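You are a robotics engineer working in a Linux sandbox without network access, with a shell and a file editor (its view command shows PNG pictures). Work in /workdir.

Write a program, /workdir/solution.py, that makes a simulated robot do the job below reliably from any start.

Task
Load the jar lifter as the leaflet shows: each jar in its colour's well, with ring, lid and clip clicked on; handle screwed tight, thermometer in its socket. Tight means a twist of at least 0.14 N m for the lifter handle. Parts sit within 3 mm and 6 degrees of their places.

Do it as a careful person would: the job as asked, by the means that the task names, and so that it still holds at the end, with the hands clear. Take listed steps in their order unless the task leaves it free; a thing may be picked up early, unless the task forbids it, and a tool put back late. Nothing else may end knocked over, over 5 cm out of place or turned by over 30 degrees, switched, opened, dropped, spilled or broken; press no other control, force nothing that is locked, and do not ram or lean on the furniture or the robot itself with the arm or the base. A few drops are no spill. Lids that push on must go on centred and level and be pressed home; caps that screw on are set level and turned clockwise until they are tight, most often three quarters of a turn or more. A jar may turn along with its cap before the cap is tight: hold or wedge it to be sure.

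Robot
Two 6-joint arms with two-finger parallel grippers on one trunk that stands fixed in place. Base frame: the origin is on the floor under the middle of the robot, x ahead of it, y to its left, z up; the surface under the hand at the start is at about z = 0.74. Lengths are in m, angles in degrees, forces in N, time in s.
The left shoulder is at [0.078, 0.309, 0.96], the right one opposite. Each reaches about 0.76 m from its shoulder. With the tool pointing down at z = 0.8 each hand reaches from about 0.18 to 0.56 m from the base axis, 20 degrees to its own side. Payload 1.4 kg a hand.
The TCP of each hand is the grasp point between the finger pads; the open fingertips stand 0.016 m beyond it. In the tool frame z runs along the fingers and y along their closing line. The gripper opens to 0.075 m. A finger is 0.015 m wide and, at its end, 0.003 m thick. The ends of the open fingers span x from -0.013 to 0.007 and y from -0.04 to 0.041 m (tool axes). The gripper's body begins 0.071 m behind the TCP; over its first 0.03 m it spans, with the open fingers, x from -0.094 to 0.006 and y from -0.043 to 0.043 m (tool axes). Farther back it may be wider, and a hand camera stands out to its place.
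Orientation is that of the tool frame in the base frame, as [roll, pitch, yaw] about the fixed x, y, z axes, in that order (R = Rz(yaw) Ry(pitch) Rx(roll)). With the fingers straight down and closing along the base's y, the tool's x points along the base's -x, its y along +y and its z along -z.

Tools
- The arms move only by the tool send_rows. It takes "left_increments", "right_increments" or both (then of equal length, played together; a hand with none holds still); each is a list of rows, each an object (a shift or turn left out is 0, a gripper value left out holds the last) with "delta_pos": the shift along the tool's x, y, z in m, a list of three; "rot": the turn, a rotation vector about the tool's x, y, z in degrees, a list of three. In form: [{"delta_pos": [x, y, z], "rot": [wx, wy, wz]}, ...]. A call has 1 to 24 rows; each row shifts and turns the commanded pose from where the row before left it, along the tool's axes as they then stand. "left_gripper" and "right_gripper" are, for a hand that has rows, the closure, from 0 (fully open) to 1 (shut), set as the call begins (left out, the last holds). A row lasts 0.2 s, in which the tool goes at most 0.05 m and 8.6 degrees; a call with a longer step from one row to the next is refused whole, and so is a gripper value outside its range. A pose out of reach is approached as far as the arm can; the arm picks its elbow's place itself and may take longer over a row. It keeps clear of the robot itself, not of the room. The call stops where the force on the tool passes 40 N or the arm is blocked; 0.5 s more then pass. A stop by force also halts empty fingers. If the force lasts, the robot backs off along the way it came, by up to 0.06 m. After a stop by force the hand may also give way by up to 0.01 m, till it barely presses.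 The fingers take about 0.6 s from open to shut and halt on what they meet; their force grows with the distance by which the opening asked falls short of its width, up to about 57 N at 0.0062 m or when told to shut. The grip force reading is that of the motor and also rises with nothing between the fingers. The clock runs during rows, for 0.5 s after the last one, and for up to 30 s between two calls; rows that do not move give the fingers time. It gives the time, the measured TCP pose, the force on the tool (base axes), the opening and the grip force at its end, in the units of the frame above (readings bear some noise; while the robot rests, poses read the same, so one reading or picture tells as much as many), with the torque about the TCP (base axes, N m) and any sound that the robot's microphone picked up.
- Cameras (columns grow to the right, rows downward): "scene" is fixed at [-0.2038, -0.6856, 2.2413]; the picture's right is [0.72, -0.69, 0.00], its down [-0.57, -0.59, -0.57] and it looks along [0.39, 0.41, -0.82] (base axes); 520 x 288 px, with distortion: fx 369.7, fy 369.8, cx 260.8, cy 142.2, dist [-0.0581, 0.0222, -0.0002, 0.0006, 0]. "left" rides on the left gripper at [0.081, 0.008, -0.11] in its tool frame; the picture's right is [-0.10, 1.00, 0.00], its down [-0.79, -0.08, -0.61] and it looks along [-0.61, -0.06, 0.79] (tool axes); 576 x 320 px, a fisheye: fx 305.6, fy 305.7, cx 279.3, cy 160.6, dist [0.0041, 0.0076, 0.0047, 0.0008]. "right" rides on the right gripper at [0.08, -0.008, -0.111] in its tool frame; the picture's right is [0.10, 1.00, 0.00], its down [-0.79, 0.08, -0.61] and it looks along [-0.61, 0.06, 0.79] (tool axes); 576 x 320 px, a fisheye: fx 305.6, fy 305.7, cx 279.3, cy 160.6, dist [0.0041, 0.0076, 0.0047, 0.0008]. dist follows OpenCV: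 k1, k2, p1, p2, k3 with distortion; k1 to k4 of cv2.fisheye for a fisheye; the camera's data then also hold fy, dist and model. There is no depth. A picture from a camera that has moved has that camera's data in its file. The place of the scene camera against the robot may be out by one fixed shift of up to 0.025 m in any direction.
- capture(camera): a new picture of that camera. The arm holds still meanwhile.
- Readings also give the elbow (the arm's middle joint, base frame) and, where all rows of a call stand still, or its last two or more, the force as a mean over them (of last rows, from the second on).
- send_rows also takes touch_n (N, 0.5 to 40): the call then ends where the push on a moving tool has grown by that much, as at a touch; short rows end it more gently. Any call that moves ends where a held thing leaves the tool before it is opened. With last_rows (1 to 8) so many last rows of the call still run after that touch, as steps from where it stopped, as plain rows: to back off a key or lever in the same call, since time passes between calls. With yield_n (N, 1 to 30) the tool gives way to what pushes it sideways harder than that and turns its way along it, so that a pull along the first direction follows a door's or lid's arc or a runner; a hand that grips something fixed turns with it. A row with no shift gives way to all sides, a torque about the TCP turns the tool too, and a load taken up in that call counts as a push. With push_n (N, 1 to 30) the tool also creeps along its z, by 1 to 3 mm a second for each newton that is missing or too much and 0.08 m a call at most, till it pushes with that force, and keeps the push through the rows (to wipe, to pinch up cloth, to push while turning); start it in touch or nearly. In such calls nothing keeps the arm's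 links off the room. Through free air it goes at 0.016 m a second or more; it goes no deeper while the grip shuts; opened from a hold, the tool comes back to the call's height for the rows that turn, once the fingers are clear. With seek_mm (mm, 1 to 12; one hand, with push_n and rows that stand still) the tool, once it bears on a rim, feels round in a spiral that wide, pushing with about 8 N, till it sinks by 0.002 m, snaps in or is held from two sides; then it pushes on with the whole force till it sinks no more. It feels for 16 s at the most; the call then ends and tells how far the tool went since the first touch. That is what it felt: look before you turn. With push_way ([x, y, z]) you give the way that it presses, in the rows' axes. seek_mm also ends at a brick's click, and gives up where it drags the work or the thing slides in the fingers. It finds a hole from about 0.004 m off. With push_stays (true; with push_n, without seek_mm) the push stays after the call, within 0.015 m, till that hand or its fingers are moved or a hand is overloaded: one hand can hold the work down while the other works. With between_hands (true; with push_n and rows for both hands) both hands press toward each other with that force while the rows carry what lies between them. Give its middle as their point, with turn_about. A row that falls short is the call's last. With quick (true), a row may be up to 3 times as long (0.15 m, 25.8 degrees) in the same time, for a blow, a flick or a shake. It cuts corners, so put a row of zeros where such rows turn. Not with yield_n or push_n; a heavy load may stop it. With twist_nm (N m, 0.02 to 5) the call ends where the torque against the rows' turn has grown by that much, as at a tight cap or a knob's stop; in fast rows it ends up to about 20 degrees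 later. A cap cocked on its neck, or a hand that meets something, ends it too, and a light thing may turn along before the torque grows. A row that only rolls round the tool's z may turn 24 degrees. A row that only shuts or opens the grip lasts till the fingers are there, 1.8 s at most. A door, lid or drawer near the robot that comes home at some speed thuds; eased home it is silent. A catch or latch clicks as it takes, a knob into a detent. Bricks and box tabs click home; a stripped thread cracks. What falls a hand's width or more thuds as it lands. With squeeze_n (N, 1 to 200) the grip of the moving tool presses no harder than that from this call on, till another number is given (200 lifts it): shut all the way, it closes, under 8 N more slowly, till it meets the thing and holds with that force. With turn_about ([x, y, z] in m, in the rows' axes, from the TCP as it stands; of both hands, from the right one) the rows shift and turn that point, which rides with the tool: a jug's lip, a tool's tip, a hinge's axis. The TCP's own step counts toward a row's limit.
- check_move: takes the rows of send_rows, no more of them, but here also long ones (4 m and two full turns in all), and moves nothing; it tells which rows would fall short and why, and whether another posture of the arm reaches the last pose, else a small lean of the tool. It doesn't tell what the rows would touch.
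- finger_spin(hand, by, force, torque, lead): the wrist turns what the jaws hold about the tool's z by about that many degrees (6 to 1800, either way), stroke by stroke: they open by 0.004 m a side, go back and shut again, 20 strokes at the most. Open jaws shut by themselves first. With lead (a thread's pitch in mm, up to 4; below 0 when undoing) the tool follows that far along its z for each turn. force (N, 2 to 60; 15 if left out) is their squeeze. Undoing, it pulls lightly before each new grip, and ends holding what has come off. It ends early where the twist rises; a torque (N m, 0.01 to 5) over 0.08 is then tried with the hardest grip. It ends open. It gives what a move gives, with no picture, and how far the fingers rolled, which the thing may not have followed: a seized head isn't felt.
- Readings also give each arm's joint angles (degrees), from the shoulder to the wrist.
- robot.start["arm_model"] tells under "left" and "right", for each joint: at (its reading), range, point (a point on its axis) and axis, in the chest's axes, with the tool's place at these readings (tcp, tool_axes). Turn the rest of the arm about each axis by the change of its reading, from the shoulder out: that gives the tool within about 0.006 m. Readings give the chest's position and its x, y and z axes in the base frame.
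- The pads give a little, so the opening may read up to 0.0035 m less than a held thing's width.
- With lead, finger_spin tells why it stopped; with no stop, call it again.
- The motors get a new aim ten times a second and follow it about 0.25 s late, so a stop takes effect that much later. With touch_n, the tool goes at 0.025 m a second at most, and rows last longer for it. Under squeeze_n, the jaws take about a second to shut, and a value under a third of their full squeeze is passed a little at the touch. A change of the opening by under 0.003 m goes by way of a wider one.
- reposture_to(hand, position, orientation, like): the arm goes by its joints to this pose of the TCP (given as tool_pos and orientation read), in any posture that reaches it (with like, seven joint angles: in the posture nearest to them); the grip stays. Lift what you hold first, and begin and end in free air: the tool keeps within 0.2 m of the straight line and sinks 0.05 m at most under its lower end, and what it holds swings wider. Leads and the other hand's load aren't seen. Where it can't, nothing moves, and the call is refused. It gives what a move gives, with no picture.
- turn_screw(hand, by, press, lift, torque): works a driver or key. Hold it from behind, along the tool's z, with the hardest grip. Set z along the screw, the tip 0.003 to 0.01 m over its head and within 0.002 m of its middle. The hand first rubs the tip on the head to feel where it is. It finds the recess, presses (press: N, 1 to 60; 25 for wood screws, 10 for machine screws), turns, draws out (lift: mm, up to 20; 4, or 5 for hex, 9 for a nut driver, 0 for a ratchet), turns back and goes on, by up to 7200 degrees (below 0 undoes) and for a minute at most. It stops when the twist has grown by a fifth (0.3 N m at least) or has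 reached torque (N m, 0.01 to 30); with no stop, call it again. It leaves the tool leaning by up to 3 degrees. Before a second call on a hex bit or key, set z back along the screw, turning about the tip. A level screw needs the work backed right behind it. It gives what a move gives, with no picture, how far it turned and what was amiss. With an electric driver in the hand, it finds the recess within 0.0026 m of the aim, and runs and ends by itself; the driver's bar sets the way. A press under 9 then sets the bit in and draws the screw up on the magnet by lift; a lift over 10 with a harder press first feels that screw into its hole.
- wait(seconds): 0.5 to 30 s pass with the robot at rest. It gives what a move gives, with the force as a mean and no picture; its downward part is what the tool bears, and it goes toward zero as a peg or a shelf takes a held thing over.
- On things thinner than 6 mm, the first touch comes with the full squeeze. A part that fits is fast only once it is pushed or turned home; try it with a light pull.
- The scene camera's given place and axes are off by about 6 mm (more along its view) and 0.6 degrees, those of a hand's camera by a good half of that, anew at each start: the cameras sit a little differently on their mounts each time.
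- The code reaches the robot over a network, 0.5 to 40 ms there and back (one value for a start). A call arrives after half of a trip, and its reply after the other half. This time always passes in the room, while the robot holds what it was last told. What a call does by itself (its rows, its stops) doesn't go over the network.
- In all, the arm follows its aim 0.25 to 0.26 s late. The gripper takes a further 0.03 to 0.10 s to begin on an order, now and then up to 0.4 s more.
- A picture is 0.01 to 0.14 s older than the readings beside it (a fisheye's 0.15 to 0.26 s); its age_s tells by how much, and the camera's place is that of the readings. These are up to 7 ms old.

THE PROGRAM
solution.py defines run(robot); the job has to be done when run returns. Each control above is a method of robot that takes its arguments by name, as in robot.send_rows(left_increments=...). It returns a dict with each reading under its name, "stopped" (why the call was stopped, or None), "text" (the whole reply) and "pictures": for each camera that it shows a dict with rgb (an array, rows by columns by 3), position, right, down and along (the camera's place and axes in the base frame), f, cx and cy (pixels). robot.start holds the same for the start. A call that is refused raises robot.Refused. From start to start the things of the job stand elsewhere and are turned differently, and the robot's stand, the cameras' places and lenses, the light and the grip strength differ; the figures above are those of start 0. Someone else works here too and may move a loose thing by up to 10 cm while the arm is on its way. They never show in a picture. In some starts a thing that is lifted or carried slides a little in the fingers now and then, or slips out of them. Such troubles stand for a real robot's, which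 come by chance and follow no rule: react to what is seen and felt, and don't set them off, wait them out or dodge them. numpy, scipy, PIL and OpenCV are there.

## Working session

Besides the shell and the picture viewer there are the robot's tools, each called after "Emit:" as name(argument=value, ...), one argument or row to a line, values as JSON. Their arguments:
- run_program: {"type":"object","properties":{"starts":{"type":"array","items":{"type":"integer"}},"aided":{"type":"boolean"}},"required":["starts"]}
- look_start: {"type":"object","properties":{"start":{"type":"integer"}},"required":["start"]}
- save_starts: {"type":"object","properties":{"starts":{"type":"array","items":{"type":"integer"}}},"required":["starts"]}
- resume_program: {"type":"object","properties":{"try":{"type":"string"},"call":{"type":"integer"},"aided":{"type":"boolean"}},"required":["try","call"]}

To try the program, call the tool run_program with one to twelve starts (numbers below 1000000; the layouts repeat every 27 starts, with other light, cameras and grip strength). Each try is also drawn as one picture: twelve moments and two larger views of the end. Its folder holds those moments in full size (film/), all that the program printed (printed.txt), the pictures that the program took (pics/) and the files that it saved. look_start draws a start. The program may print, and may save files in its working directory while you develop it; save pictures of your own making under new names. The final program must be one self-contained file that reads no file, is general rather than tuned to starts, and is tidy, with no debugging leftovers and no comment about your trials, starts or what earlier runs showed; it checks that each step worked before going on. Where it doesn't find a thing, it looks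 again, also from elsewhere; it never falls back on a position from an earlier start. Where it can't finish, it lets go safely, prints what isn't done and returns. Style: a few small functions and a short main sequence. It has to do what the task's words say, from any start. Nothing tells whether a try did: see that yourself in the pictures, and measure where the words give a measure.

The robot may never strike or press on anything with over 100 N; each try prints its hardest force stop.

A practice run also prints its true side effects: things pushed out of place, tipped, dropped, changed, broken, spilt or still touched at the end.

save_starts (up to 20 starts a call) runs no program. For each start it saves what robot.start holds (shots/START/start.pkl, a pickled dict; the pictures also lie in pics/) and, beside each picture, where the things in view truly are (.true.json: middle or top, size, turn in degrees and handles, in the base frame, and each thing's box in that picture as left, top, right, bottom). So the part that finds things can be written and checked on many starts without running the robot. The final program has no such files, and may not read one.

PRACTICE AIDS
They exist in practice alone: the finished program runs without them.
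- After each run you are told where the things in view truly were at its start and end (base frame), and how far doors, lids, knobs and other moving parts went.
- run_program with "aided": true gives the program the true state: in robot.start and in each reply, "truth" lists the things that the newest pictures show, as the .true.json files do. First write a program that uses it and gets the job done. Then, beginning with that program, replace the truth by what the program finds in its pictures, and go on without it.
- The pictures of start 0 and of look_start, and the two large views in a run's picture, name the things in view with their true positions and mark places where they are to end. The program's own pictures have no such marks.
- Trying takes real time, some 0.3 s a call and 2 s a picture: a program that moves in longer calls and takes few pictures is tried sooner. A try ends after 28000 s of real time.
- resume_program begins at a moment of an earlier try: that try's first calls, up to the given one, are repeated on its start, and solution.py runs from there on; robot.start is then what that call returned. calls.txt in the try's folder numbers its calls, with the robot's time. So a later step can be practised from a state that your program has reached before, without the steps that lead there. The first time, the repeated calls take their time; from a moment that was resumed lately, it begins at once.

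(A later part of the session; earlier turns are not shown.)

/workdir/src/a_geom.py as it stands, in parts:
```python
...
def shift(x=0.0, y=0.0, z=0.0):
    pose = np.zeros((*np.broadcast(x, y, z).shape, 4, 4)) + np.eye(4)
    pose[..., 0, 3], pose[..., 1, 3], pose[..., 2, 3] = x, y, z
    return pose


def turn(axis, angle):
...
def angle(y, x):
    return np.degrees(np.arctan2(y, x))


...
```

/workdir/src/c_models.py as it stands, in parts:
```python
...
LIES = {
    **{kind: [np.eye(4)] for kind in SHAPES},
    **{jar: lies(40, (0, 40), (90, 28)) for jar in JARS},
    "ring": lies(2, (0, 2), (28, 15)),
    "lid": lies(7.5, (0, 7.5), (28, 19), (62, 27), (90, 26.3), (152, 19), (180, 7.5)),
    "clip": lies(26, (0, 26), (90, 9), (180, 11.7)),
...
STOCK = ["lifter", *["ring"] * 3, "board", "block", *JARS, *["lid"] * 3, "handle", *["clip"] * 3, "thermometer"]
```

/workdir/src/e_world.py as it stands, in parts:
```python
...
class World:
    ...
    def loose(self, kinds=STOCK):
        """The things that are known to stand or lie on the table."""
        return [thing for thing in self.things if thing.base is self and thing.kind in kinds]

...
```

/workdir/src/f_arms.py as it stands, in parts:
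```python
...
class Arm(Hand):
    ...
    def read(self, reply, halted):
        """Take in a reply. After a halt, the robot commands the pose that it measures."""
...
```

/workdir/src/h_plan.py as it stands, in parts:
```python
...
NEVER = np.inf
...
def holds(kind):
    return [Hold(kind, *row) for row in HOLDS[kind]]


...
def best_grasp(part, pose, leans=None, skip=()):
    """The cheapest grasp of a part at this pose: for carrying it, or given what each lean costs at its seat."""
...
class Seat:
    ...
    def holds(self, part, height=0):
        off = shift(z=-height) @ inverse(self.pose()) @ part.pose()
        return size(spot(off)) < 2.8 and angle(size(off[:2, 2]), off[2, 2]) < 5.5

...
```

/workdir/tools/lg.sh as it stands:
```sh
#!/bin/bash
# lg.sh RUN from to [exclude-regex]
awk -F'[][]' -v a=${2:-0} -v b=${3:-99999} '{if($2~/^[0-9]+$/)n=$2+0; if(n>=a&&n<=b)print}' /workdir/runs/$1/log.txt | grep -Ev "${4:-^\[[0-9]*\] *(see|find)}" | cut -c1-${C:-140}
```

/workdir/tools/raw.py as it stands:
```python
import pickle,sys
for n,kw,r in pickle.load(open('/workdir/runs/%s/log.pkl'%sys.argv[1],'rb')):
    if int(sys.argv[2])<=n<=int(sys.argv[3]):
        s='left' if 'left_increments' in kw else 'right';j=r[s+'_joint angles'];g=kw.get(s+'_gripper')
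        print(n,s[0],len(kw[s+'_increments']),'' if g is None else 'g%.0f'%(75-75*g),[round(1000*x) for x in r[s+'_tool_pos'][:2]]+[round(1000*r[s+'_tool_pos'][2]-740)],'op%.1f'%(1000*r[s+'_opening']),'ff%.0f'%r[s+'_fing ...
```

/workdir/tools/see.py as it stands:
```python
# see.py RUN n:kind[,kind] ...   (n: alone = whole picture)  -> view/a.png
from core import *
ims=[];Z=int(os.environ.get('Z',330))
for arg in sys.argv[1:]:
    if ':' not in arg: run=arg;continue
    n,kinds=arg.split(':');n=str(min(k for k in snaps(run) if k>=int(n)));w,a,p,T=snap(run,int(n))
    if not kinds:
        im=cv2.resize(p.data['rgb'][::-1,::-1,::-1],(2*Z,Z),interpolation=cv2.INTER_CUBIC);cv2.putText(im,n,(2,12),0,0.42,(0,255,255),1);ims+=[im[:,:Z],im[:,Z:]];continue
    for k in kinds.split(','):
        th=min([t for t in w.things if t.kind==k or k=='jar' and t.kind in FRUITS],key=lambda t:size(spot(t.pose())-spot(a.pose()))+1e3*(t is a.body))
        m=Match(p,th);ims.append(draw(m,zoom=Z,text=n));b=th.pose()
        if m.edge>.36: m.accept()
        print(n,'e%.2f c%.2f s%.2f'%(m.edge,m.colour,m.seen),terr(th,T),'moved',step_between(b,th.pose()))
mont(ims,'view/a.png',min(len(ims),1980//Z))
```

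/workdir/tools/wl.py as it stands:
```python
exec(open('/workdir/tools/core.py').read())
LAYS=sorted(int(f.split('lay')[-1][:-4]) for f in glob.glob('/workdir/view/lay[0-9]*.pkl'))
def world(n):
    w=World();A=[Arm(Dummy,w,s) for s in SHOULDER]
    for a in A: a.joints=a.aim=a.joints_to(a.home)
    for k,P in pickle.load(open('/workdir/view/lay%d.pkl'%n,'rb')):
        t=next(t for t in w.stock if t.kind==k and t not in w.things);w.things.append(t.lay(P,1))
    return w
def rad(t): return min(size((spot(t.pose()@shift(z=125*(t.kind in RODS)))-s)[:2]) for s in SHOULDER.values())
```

View /workdir/view/a.png

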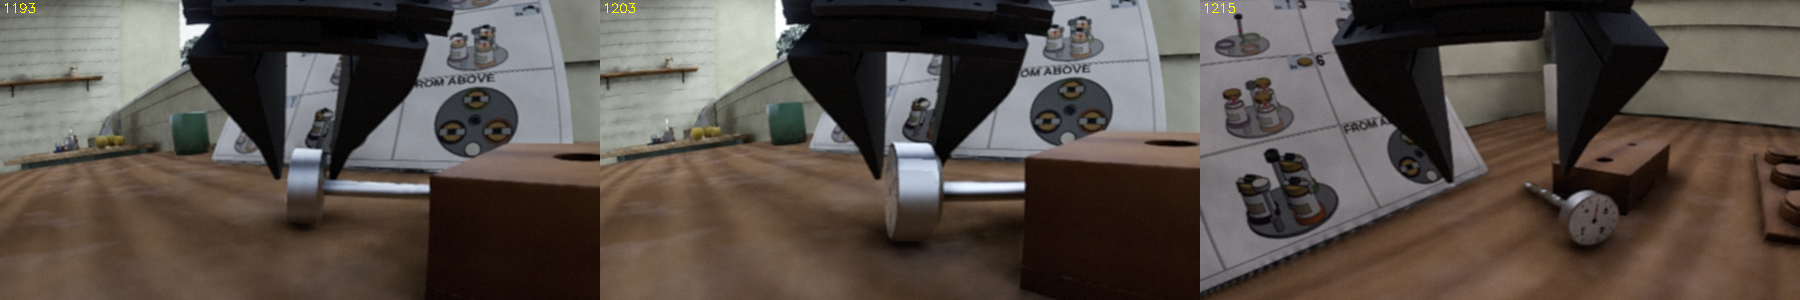

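```bash
cd /workdir && grep -E ' block' runs/030_start96/log.txt | sed -E 's/m0.*z[0-9.]+ \[[^]]*\]//' | awk 'NR<8||NR>30' | cut -c1-100 | paste - -; C=130 tools/lg.sh 030_start96 1239 1400 | head -30;  C=150 tools/lg.sh 030_start94 1 1400 | grep -B7 'passed its limit' | cut -c1-130 | head -9; C=130 tools/lg.sh 030_start100 1 1400 | grep -B3 -A1 SETBACK | head -40
```

```text
[64] find block T 0.74 [615 -98 0]	[126] find block T 0.78 [614 -98 0]
[190] find block T 0.78 [614 -99 0]	[193]  see R block T  err[-10.6 0.6 -0.0] at[625 -100 19] t0/0.0 y-90
[195]  see R block T  err[-10.1 0.7 -0.0] at[625 -100 19] t0/0.0 y-90	[231]  see R block T  err[-10.3 0.6 -0.0] at[625 -100 19] t0/0.0 y-90
[233]  see R block T  err[-10.3 0.6 -0.0] at[625 -100 19] t0/0.0 y-90	
[1239] > pick thermometer <L w38 lean-35 c1.1> 0
[1243] JOLT m0.72 L thermometer T m0.84 c0.70 s1.00 z2.0 [-7.4 3.1 -13.9 4.4 6.0] err[-19.1 -3.2 -19.4] at[635 -11 12] t82/61.7 y8
[1252] AT [-1.0 0.2 -0.4 0.3 0.3 -0.1] q [-26 77 -58 -44 -10 -10] cant1 droop [0.1 0.6 0.2 0.1 -0.0 -0.1]
[1255] > put_down L 
[1260] JOLT m0.40 L board T m0.51 c0.59 s0.60 z1.3 [-7.3 2.6 -0.0 -0.0 0.0] err[-10.4 3.2 -0.0] at[427 -157 12] t0/0.0 y-88
[1261] > release L [236 -203 3] .. L
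[1265] JOLT m0.59 L thermometer T m0.93 c0.99 s1.00 z3.4 [-18.5 -16.7 -0.6 -1.9 0.0] err[-24.8 -2.6 -2.4] at[286 -173 12] t82/83.4
[1267] < release T
[1268] > pick thermometer <R w13 lean7 c1.2> 0
[1277] JOLT m0.33 R thermometer T m0.78 c0.94 s1.00 z2.5 [23.9 -2.8 6.2 -2.2 2.1] err[-9.4 -0.3 -5.8] at[286 -173 12] t82/82.7 y-2
[1295] AT [1.1 1.8 2.9 -0.1 1.3 0.6] q [23 25 36 -67 9 -59] cant7 droop [-1.6 -10.2 -16.0 -3.5 0.5 -0.0]
[1298] > put_down R 
[1302] > release R [190 -353 3] .. R
[1308] JOLT m0.65 R thermometer T m0.75 c0.82 s1.00 z0.4 [-0.1 1.0 -0.1 -1.2 -0.0] err[-9.2 -2.7 -0.1] at[262 -361 12] t82/81.8 y-
[1308] < release T
[1309] > pick thermometer <R w38 lean70 c5.9> 2
[1327] AT [-0.6 0.2 -0.0 -0.5 -0.2 0.8] q [-16 35 25 -51 -1 3] cant2 droop [3.5 -0.7 -7.7 -1.1 -0.6 -0.3]
[1330] > insert R [thermometer/lift]
[1336] > observe L [203.4 21.9 42.0] (lifter thermometer)
[1341] JOLT m0.49 L thermometer T m0.59 c0.16 s0.95 z1.2 [-4.3 3.7 -2.3 3.4 2.9] err[-11.4 0.3 -0.5] at[212 20 115] t2/4.1 y109
[1344] < observe T
[1345] JOLT m0.55 R thermometer T m0.66 c0.33 s0.50 z2.2 [4.4 -3.1 -1.8 2.0 0.3] err[-7.0 -6.4 -3.6] at[212 20 115] t2/5.3 y109
[1346] JOLT m0.32 L thermometer T m0.50 c0.26 s0.68 z3.0 [-4.9 -10.6 -0.2 -9.3 -0.2] err[-12.1 -6.8 -3.8] at[212 20 115] t2/5.5 y1
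[1360] AIM [1.4 0.1 33.0 1.9 0.2 -70.1] calls 10
[1364] RUB 1 [6.2 1.7 28.9 0.3 -0.3 -71.9]
[1367] JOLT m0.57 R thermometer T m0.66 c0.46 s0.48 z1.5 [-0.8 3.6 1.6 0.1 -0.9] err[-12.4 -0.9 1.4] at[223 28 112] t3/2.2 y110
[1373] AIM [1.3 0.8 32.2 -0.7 -0.5 -70.6] calls 3
[1377] RUB 0.60 [-0.1 -4.2 26.8 -1.8 0.2 -72.4]
[1380] HOME T [-3.8 -2.4 -0.2 -1.6 0.5 -72.3] Fz [4.0 6.2] 
[1380] > release R [203 22 12] .. L
[809] > release L [306 48 88] .. L
[815] < release T
[815] SEATED [lid/plum] [0.0 0.0 0.0 -0.0 0.0 -0.0]
[815] < fill T
[815] > fill [lid/apri]
[815] > pick lid2 <R w53 lean45 c3.2> 0
[823] JOLT m0.58 R lid2 T m0.78 c0.86 s1.00 z0.9 [5.9 -0.6 0.0 -0.0 0.0] err[-8.5 0.4 0.5] at[747 -317 7] t0/0.0 y-73
[824]  !! stopped in row 17 (right hand): the force on the tool passed its limit at 40 N (the readin []
[824] SETBACK pick the right arm stopped in row 17 (right hand): the force on the tool passed its limit at 40 N (the readings are 
[582] RUB 0.80 [-0.7 -1.5 14.3 0.4 0.1 167.7]
[597] AIM [0.7 -0.7 19.6 -0.8 -0.8 166.4] calls 11
[600] RUB 0.30 [0.8 -1.5 16.3 0.3 0.2 167.6]
[601] SETBACK insert the apricot jar won't go into its seat
[605] > insert L [apricot jar/lift]
--
[676] RUB 0.80 [-0.8 -1.9 13.8 0.6 0.6 167.4]
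[691] AIM [1.8 -1.3 20.0 -2.4 -0.7 164.8] calls 11
[694] RUB 0.30 [-0.0 -2.6 15.0 0.8 0.7 167.7]
[695] SETBACK insert the apricot jar won't go into its seat
[699] > put_down L 
--
[758] > pick gooseberry jar <L w56 lean-10 c0.6> 2
[769] AT [0.6 0.5 0.2 0.2 0.4 0.0] q [-46 26 28 -43 1 -19] cant0 droop [-0.7 -0.8 3.0 0.7 -0.2 -0.1]
[772] > insert L [gooseberry jar/lift]
[773] SETBACK insert the left arm finds no free way
[779] > insert L [gooseberry jar/lift]
--
[1066] > haul lifter [-16.2 59.4 0.0] ()
[1074] AT [0.4 -0.5 -0.1 0.1 0.1 -0.1] q [45 51 -15 -42 5 48] cant0 droop [2.7 5.1 3.6 0.3 0.3 0.3]
[1095] > survey 
[1095] SETBACK survey the right arm finds no free way
[1108] > survey 
```

```bash
cd /workdir && C=150 tools/lg.sh 030_start100 480 560 'see . (ring|board|goos|clip|lid|ther|block)' | head -40; python3 tools/raw.py 030_start96 1230 1256 | cut -c1-110; Z=300 python3 tools/see.py 030_start96 1243: 1255: 1265: 030_start100 525:jar,lifter 525: 690:
```

```text
[480]  see L lifter T m0.80 c0.83 s0.48 z2.3 [0.1 0.2 0.0 0.0 -0.0] err[-4.9 -0.0 0.0] at[351 -60 21] t0/0.0 y142
[480]  see L plum jar T m0.52 c0.55 s0.90 z0.2 [-0.0 0.0 -0.0 0.0 0.0] err[-5.1 0.3 1.9] at[415 -70 73] t1/0.7 y52
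[481] AIM [0.9 -1.1 20.0 -0.6 0.9 -174.7] calls 9
[484] HOME T [0.3 -1.7 0.8 -0.7 -0.8 -174.1] Fz [-0.9 1.4] 
[484] > release L [407 -69 12] .. L
[488]  see L lifter T m0.85 c0.83 s0.54 z1.2 [-0.1 -0.0 0.0 -0.0 0.0] err[-5.0 -0.1 0.0] at[351 -60 21] t0/0.0 y142
[488]  see L plum jar T m0.56 c0.56 s1.00 z0.7 [-0.0 -0.5 1.3 -0.6 0.3] err[-5.4 -0.0 1.8] at[413 -69 53] t0/0.6 y53
[490]  see L lifter T m0.82 c0.78 s0.68 z0.4 [-0.0 -0.0 0.0 0.0 -0.0] err[-5.0 0.1 0.0] at[351 -60 21] t0/0.0 y142
[490]  see L plum jar T m0.57 c0.93 s1.00 z0.9 [-0.0 -0.1 -0.4 -0.1 0.1] err[-5.4 -0.0 1.4] at[413 -69 53] t0/0.8 y53
[490] < release T
[490] SEATED [plum jar/lift] [-0.0 0.0 0.0 0.0 -0.0 0.0]
[490] < fill T
[490] > fill [apricot jar/lift]
[490] > pick apricot jar <L w56 lean50 c1.4> 2
[494]  see L apricot jar T m0.58 c0.27 s0.68 z1.2 [0.1 0.4 0.0 0.0 0.0] err[-6.3 -0.7 0.5] at[625 -45 41] t0/0.0 y-42
[496]  see L apricot jar T m0.57 c0.21 s0.73 z2.6 [0.2 0.3 0.0 0.0 0.0] err[-6.1 -0.4 0.5] at[625 -45 41] t0/0.0 y-42
[502]  see L apricot jar T m0.47 c0.11 s1.00 z1.1 [-0.0 0.0 0.0 -0.0 -0.0] err[-6.1 -0.3 0.5] at[625 -45 41] t0/0.0 y-42
[505]  see L apricot jar T m0.51 c0.14 s0.99 z1.3 [-0.0 0.1 -0.0 -0.0 -0.0] err[-6.2 -0.2 0.5] at[625 -45 41] t0/0.0 y-42
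[508]  see L apricot jar T m0.50 c0.17 s0.99 z0.6 [-0.0 0.1 -0.0 -0.0 -0.0] err[-6.2 -0.2 0.5] at[625 -45 41] t0/0.0 y-42
[508] AT [1.2 1.2 0.1 -0.0 -0.2 0.4] q [-31 66 -34 -82 0 1] cant0 droop [1.7 0.1 -1.6 0.2 -0.1 0.0]
[511]  see L apricot jar T m0.56 c0.40 s0.82 z0.6 [0.8 -0.3 -0.5 -0.5 -1.3] err[-4.9 -0.3 2.6] at[612 -33 49] t5/3.5 y-42
[511] > insert L [apricot jar/lift]
[515]  see L apricot jar T m0.49 c0.37 s0.82 z0.3 [0.2 -0.3 -0.1 -0.3 -0.2] err[-5.0 -0.7 0.9] at[325 7 80] t4/1.8 y-92
[515]  see L lifter T m0.72 c0.54 s0.54 z0.7 [0.1 -0.1 -0.0 -0.0 0.0] err[-5.0 -0.1 0.0] at[351 -60 21] t0/0.0 y142
[517]  see L lifter T m0.74 c0.55 s0.58 z0.6 [0.0 -0.1 -0.0 -0.0 -0.0] err[-5.0 -0.1 0.0] at[351 -60 21] t0/0.0 y142
[517]  see L apricot jar T m0.54 c0.36 s0.80 z0.2 [0.0 -0.0 0.0 0.0 0.0] err[-5.1 -0.8 1.6] at[328 0 68] t3/0.9 y-92
[519]  see L lifter T m0.72 c0.56 s0.58 z3.6 [0.3 0.2 0.0 -0.0 0.0] err[-4.7 0.0 0.0] at[351 -60 21] t0/0.0 y142
[519]  see L apricot jar T m0.53 c0.38 s0.80 z0.7 [0.0 0.1 -0.0 0.1 -0.0] err[-4.8 0.9 2.1] at[327 0 69] t3/1.4 y-92
[524]  see L lifter T m0.76 c0.54 s0.55 z1.0 [0.1 0.0 -0.0 0.0 0.0] err[-4.6 0.0 0.0] at[351 -60 21] t0/0.0 y142
[524]  see L apricot jar T m0.54 c0.36 s0.82 z0.2 [-0.0 0.0 0.0 0.0 0.0] err[-4.2 -0.4 1.6] at[330 -2 72] t2/0.4 y-92
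[529]  see L lifter T m0.74 c0.52 s0.54 z1.9 [-0.1 -0.1 0.0 -0.0 0.0] err[-4.7 -0.1 0.0] at[351 -60 21] t0/0.0 y142
[529] JOLT m0.31 L apricot jar T m0.54 c0.34 s0.80 z1.7 [-0.7 -3.9 -4.6 -1.0 0.5] err[-5.2 -3.3 1.5] at[330 -2 67] t1/0.5 y-90
[531]  see L lifter T m0.74 c0.49 s0.50 z0.9 [-0.0 -0.0 0.0 0.0 0.0] err[-4.8 -0.1 0.0] at[351 -60 21] t0/0.0 y142
[531]  see L apricot jar T m0.52 c0.33 s0.80 z0.4 [0.0 0.1 -0.0 0.0 -0.1] err[-4.9 -2.4 1.2] at[330 -3 73] t1/0.7 y-90
[533] AIM [1.4 -1.3 20.1 1.0 0.9 167.2] calls 12
[536] RUB 1 [-1.0 -1.6 13.7 0.6 0.2 167.5]
[538]  see L lifter T m0.76 c0.53 s0.51 z0.3 [-0.0 0.0 0.0 -0.0 0.0] err[-4.8 -0.1 0.0] at[351 -60 21] t0/0.0 y142
[538]  see L apricot jar T m0.55 c0.35 s0.80 z0.5 [0.0 0.1 -0.0 0.1 -0.1] err[-4.8 -2.7 1.0] at[329 -1 75] t0/0.3 y-88
[543]  see L lifter T m0.73 c0.50 s0.51 z0.3 [-0.0 0.0 -0.0 -0.0 -0.0] err[-4.8 -0.1 0.0] at[351 -60 21] t0/0.0 y142
[543]  see L apricot jar T m0.54 c0.29 s0.80 z0.5 [0.0 0.1 0.0 -0.0 -0.0] err[-5.0 -2.7 0.9] at[330 0 73] t2/1.4 y-90
1230 l 24  [573, 29, 20] op50.6 ff0 F [1, -1, 3] T [7, -3, 1] [26.3, 81.1, 23.0, 54.5, 82.8, -7.0] 
1231 l 3  [573, 29, 20] op50.6 ff0 F [0, 0, 1] T [4, -7, 2] [26.3, 81.1, 23.0, 54.5, 82.8, -7.0] 
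1232 l 7 g62 [571, 27, 20] op61.8 ff0 F [0, 0, 1] T [6, -3, 5] [26.4, 81.1, 23.0, 54.6, 82.6, -6.8] 
1233 l 15  [557, 35, 19] op61.8 ff0 F [3, -1, 3] T [5, -9, -8] [26.3, 81.3, 22.2, 59.3, 82.2, -7.9] 
1234 l 24  [560, 72, 24] op61.8 ff0 F [2, -1, -1] T [1, -1, 0] [22.9, 73.5, 36.8, 53.4, 82.6, -7.3] 
1235 l 24  [524, 287, 92] op61.8 ff0 F [1, 0, -1] T [-1, -3, -1] [0.3, 47.4, 70.7, 50.2, 85.1, -4.3] 
1236 l 24  [229, 503, 257] op61.8 ff0 F [1, 1, 1] T [2, -2, 1] [-51.5, 7.0, 93.1, 78.9, 88.9, 4.0] 
1237 l 3  [217, 503, 264] op61.8 ff0 F [0, 0, 0] T [3, -1, -3] [-53.8, 5.8, 93.0, 80.6, 89.1, 4.4] 
1238 r 11  [206, -509, 293] op0.0 ff42 F [-1, 1, -1] T [-2, -2, -1] [-55.3, 5.1, 86.9, 85.9, 89.8, 0.9] 
1239 r 4  [206, -511, 261] op0.0 ff42 F [1, -1, 1] T [0, 2, -2] [-55.7, 3.9, 95.3, 78.0, 89.5, 0.7] 
1240 r 3  [207, -510, 262] op0.0 ff42 F [1, -1, 0] T [1, 1, -1] [-55.5, 3.3, 95.8, 77.6, 89.5, 0.7] 
1241 l 24 g51 [527, 297, 137] op50.6 ff0 F [-3, 0, 0] T [-3, 1, -1] [-1.1, 34.8, 83.0, 39.6, 84.6, -5.0] 
1242 l 14 g51 [564, 36, 91] op50.6 ff0 F [-3, 1, 0] T [0, 0, 3] [25.2, 52.2, 67.2, 26.9, 79.5, -8.9] 
1244 l 24  [583, 23, 64] op50.6 ff0 F [-3, 1, 1] T [-2, 1, -1] [25.8, 70.4, 36.0, 46.4, 79.9, -9.6] 
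1245 l 12  [584, 22, 62] op50.6 ff0 F [-4, 2, 0] T [-1, -1, 0] [25.8, 73.4, 30.4, 49.8, 79.9, -9.7] 
1247 l 12  [583, 21, 23] op50.6 ff0 F [1, 0, 0] T [-3, 2, 0] [26.1, 75.8, 34.3, 43.9, 80.3, -9.9] 
1248 l 4  [586, 20, 29] op50.6 ff0 F [2, -1, -1] T [2, 1, -4] [26.0, 75.8, 33.1, 44.4, 80.3, -9.8] 
1249 l 4  [582, 23, 28] op50.6 ff0 F [-1, 0, 0] T [-2, -2, -1] [26.0, 75.8, 33.1, 45.6, 80.4, -10.2] 
1250 l 3  [588, 20, 34] op50.6 ff0 F [-4, 2, 1] T [-2, -1, -1] [26.0, 75.8, 32.1, 45.2, 80.3, -9.8] 
1251 l 4  [583, 22, 26] op50.6 ff0 F [0, 0, 0] T [-1, 2, 0] [26.0, 76.2, 32.7, 45.5, 80.5, -9.8] 
1253 l 7 g0 [584, 23, 26] op37.1 ff55 F [-3, 1, 1] T [1, -2, -1] [25.9, 76.5, 32.0, 45.9, 80.4, -9.8] 
1254 l 23  [572, 30, 52] op37.1 ff55 F [-2, 1, 0] T [4, 0, -2] [25.7, 77.9, 22.6, 57.7, 80.1, -10.1] 
1256 r 3  [206, -510, 262] op0.0 ff42 F [1, -1, 0] T [1, 3, -3] [-55.9, 3.1, 96.0, 77.5, 89.1, 0.6] 
529 e0.31 c0.33 s0.80 err[-5.4 -0.7  6.4] at[330  -2  67] t1/1.0 y-90 moved [0.0 0.0 0.0 0.0 0.0 0.0]
529 e0.80 c0.52 s0.54 err[-4.7 -0.1  0.0] at[351 -60  21] t0/0.0 y142 moved [-0.1 -0.1  0.0 -0.0  0.0 -0.0]
```

View /workdir/view/a.png

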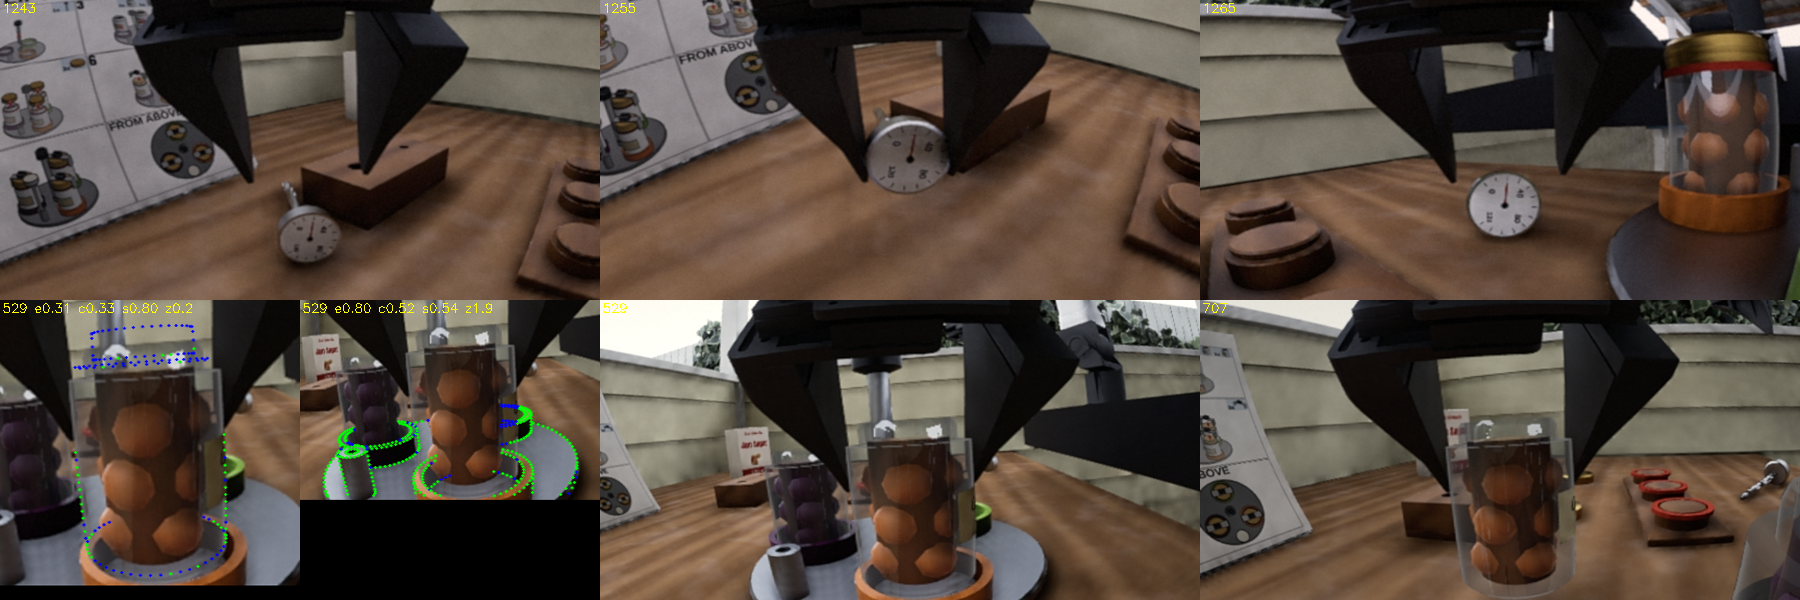

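```bash
cd /workdir && cat > /tmp/t.py <<'EOF'
exec(open('/workdir/tools/wl.py').read())
w=world(23);c=w.loose(['clip'])[0];w.things=[t for t in w.things if t.kind not in STOCK or t is c]
for h in holds('clip'): print(h.width,[round(float(angle(-t[2,0],-t[2,2]))) for t in h.tools[0]])
for lie in (1,2):
  print('lie',lie)
  for x in (140,160,180,200,230,300,450,550,620,680):
    print(x,' '.join(''.join((lambda g:'.' if g==NEVER else str(min(9,int(g))))(best_grasp(c,shift(x,y)@turn('z',yaw)@LIES['clip'][lie]).cost) for yaw in range(0,360,30)) for y in (0,150,300,420,520,620)))
EOF
python3 /tmp/t.py; sed -n 95,135p src/b_shapes.py
```

```text
15 [-180, -130, -100, -45, -40, -35, -30, -25, -20, -15, -10, -5, 0, 5, 10, 15, 20, 25, 30, 35, 40, 45, 50, 55, 60, 70, 80, 90, 150, 160]
20 [-180, -150, -45, -40, -35, -30, -25, -20, -15, -10, -5, 0, 5, 10, 15, 20, 25, 30, 35, 40, 45, 50, 55, 60, 70, 80, 90, 160, 170]
63 [-180, -170, -160, -150, -140, -130, -120, -110, -100, -90, -80, -70, -60, -55, -50, -45, -40, -35, -30, -25, -20, -15, -10, -5, 0, 5, 10, 15, 20, 25, 30, 35, 40, 45, 50, 55, 60, 70, 80, 90, 100, 110, 120, 130, 140, 150, 160, 170]
lie 1
140 ............ ............ ............ ............ ....22222... 332222222233
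160 ............ ............ ............ ............ ...322222.6. 332222222233
180 ............ ............ ............ ............ .6222.22256. 332222222233
200 .22222...... .22222...... .22222...... .22222...... 522222222556 322222222233
230 .22222.45554 .22222.45555 .22222.45554 .22222.45554 322222222454 322222222233
300 222222223332 222222233332 222222223332 222222223333 222222222333 322222222233
450 323432332323 222222233332 222222223332 222222223333 222232222333 324444432333
550 2657562.2.2. 444444233332 244444223332 244444423333 2.54444.4333 3.7...6.3...
620 ............ ..66........ .55455.25452 ...55....... ............ ............
680 ............ ............ ............ ............ ............ ............
lie 2
140 ............ ............ ............ ............ .6.....6.... 666666666666
160 ............ ............ ............ ............ .6..6..6..6. 666666666666
180 ............ ............ ............ ............ .6.6...6.6.. 666666666666
200 ..666...666. ..666...666. ..656...656. ..656...656. 66667.66667. 666656666656
230 .66666.66666 .66556.66556 .55555.55555 .65566.65566 666666666666 566656566656
300 556665556665 566665566665 556665556665 566666566666 566666566666 566655566655
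450 555555555555 555555555555 665556665556 665555665555 666555666555 566555566555
550 655555655555 655555655555 665556665556 665555665555 6.55556.5555 6.75556.7555
620 .55555.55555 .5555..5555. .65556.65556 ..5555..5555 ..6555..6555 ...555...555
680 ..6.6...6.6. .7556..7556. ..555...555. ..6557..6557 ...55....55. ....8.....8.
    def __init__(self, corners):
        self.skin, self.lines = corners, np.vstack([line(*pair) for pair in zip(corners, corners[1:])])

    def edges(self, eye):
        return self.lines


def box(paint, *spans):
    return Hull(paint, list(itertools.product(*spans)))


def finger(side, opening):
    """Four sections through a finger, from the tip back; the last corner is the front outer one."""
    sections = [(-9, 0, 1.7, 16.1), (-36.6, 1, 6.6, -11.6), (-71.5, 3, 23.8, -52.8), (-92, 3, 23.8, -62)]
    return np.array([[(x, side * (y + 0.523 * opening), z) for x in (back, 4.9) for y in (inner, outer)]
                     for back, inner, outer, z in sections])


@functools.cache
def gripper(opening):
    """The gripper in the tool frame: two pieces for each finger, rack, rail, motor, camera and bracket."""
    fingers = [Hull("black", np.vstack(finger(side, opening)[piece])) for piece in ([0, 1], [1, 2, 3]) for side in (-1, 1)]
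    return fingers + [box("black", (-94, 6), (-24 - opening / 2, 35 - opening / 2), (-76, -62)),
                      box("black", (-84, -2), (-53, 53), (-86, -69)),
                      Tube("black", 30, -200, -86, at=(-44, 0)), Tube("black", 18, -131, -97, at=(84, 0)),
                      box("black", (-20, 84), (-15, 15), (-135, -115))]


def thinned(points, spacing):
    return points[np.unique((points / spacing).round(), axis=0, return_index=True)[1]]


@functools.cache
def probes(opening):
    """Points all over the gripper, closest together at the fingertips."""
    solids = gripper(opening)
    points = np.vstack([s.edges(np.ones(3))[:, :3] for s in solids] + [s.skin for s in solids])
    tips = [finger(side, opening)[0] for side in (-1, 1)]
    return np.vstack([*tips, thinned(points[points[:, 2] > -15], 7), thinned(points[points[:, 2] <= -15], 18)])
```

```bash
cd /workdir && for d in runs/030_*; do echo -n "$(tail -1 $d/log.txt) $(stat -c %y $d/log.pkl | cut -c12-16) $(ls $d/snap* | wc -l); "; done; echo; sed -n 1,88p src/d_vision.py | grep -n "def \|PAINTS" | head -20; for s in 92 94 104; do echo == $s; grep -E 'SETBACK|FIND|DROP' runs/030_start$s/log.txt | head -5| cut -c1-110; done; cat tools/core.py | head -40
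```

```text
[1328] cpu 258.96 13:59 312; [1468] cpu 333.51 14:01 370; [1240] cpu 263.94 13:49 272; [1508] cpu 325.31 14:01 368; [1821] cpu 365.42 14:07 487; [1256] cpu 245.35 13:51 302; [1344] cpu 251.68 13:54 316; [877] cpu 218.93 13:36 183; [1400] cpu 266.94 13:57 321; [1818] cpu 489.97 14:14 410; [1231] cpu 223.78 13:50 270; [1285] cpu 237.90 13:55 306; 
6:PAINTS = {
20:def blurred(image, sigma):
24:def lookup(image, pixels):
32:    def __init__(self, data, hand):
48:    def project(self, points):
55:    def pixels(self, points):
58:    def cover(self, pose, solids):
66:    def paint(self, name):
69:            pale, deep, width, lights = map(np.float32, PAINTS[name])
76:    def edges_near(self, pixels, normals, reach):
== 92
[215] FIND handle T 0.64 err[1.3 -0.2 -0.7] at[285 315 12] t86/85.5 y23
[234] FIND handle T 0.64 err[1.1 1.3 1.5] at[285 315 12] t86/86.1 y23
[806] SETBACK insert the lid slipped out
[816] FIND lid1 T 0.80 err[-0.2 2.0 0.5] at[467 -496 7] t0/0.0 y61
[816] SETBACK pick the lid is not where it was
== 94
[151] SETBACK put_down the thermometer is not where it was
[184] SETBACK pick the handle slipped out
[193] FIND handle T 0.70 err[-14.7 1.3 -3.7] at[424 -481 12] t86/83.7 y154
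[193] SETBACK pick the handle is not where it was
[703] SETBACK pick the thermometer is not where it was
== 104
[255] FIND handle T 0.73 err[-13.3 -2.7 -0.4] at[383 346 12] t86/85.6 y169
[263] FIND handle T 0.75 err[-13.6 -3.3 -0.2] at[383 346 12] t86/85.9 y169
[275] SETBACK insert the handle slipped out
[283] FIND handle T 0.57 err[-7.0 3.6 -9.6] at[383 346 12] t86/80.1 y169
[283] SETBACK pick the handle is not where it was
import glob,sys,os,pickle,time
os.environ['OMP_NUM_THREADS']=os.environ['OPENBLAS_NUM_THREADS']='1'
sys.path.insert(0,'/workdir/tools')
from mont import mont
for _f in sorted(glob.glob('/workdir/src/[a-y]_*.py')): exec(compile(open(_f).read(),_f,'exec'))
cv2.setNumThreads(1)
np.set_printoptions(precision=2,suppress=True,linewidth=200)
exec(open('/workdir/exp/dev.py').read())
def draw(m,w=None,zoom=320,text=''):
    px=m.pixels(m.points)[0]
    if len(px)==0: return np.zeros((zoom,zoom,3),'u1')
    c=(px.min(0)+px.max(0))/2;w=w or max(np.ptp(px,axis=0).max()*1.15+10,40);s=zoom/w
    im=cv2.warpAffine(m.picture.data['rgb'][...,::-1].copy(),np.array([[-s,0,zoom/2+s*c[0]],[0,-s,zoom/2+s*c[1]]]),(zoom,zoom),flags=cv2.INTER_CUBIC)
    g=m.trust*np.exp(-m.miss**2/2) if hasattr(m,'miss') and len(m.miss)==len(px) else np.zeros(len(px))
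    for p,k in zip(px,g): cv2.circle(im,tuple(np.round((zoom/2-s*(p-c))*16).astype(int)),14,(0,255,0) if k>.5 else (255,0,0),-1,cv2.LINE_AA,4)
    cv2.putText(im,'%s e%.2f c%.2f s%.2f z%.1f'%(text,m.edge,m.colour,m.seen,size(m.z)),(2,12),0,0.42,(0,255,255),1)
    return im

class Dummy:
    start=pickle.load(open('/workdir/shots/0/start.pkl','rb'))
def thaw(f):
    d=pickle.load(gzip.open(f))
    if 'all' in d: w=unfreeze(d,Dummy)
    else:
        w=World();A=[Arm(Dummy,w,s) for s in SHOULDER]
        for t in d['things']: t['kind']+=' jar'*(t['kind']+' jar' in JARS)
        w.things=w.things[1:]+[Thing(w,t['kind']) for t in d['things'][2:]];O=[w]+w.arms+w.things
        for a,v in zip(A,d['arms']): vars(a).update(v);a.held=O[v['held']] if v['held'] else None;a.body.solids=gripper(round(a.opening))
        for t,v in zip(w.things,d['things']): vars(t).update(v);t.base=O[v['base']]
        w.state,w.cov=d['state'],d['cov'];w.lifter=next(t for t in w.things if t.kind=='lifter')
    a=w.arms[d['cam']=='right'];return w,a,Picture(d['pic'],a),d['truth']
def snap(run,n): return thaw('/workdir/runs/%s/snap%04d.pkl'%(run,n))
def snaps(run): return sorted(int(f[-8:-4]) for f in glob.glob('/workdir/runs/%s/snap*.pkl'%run))
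```

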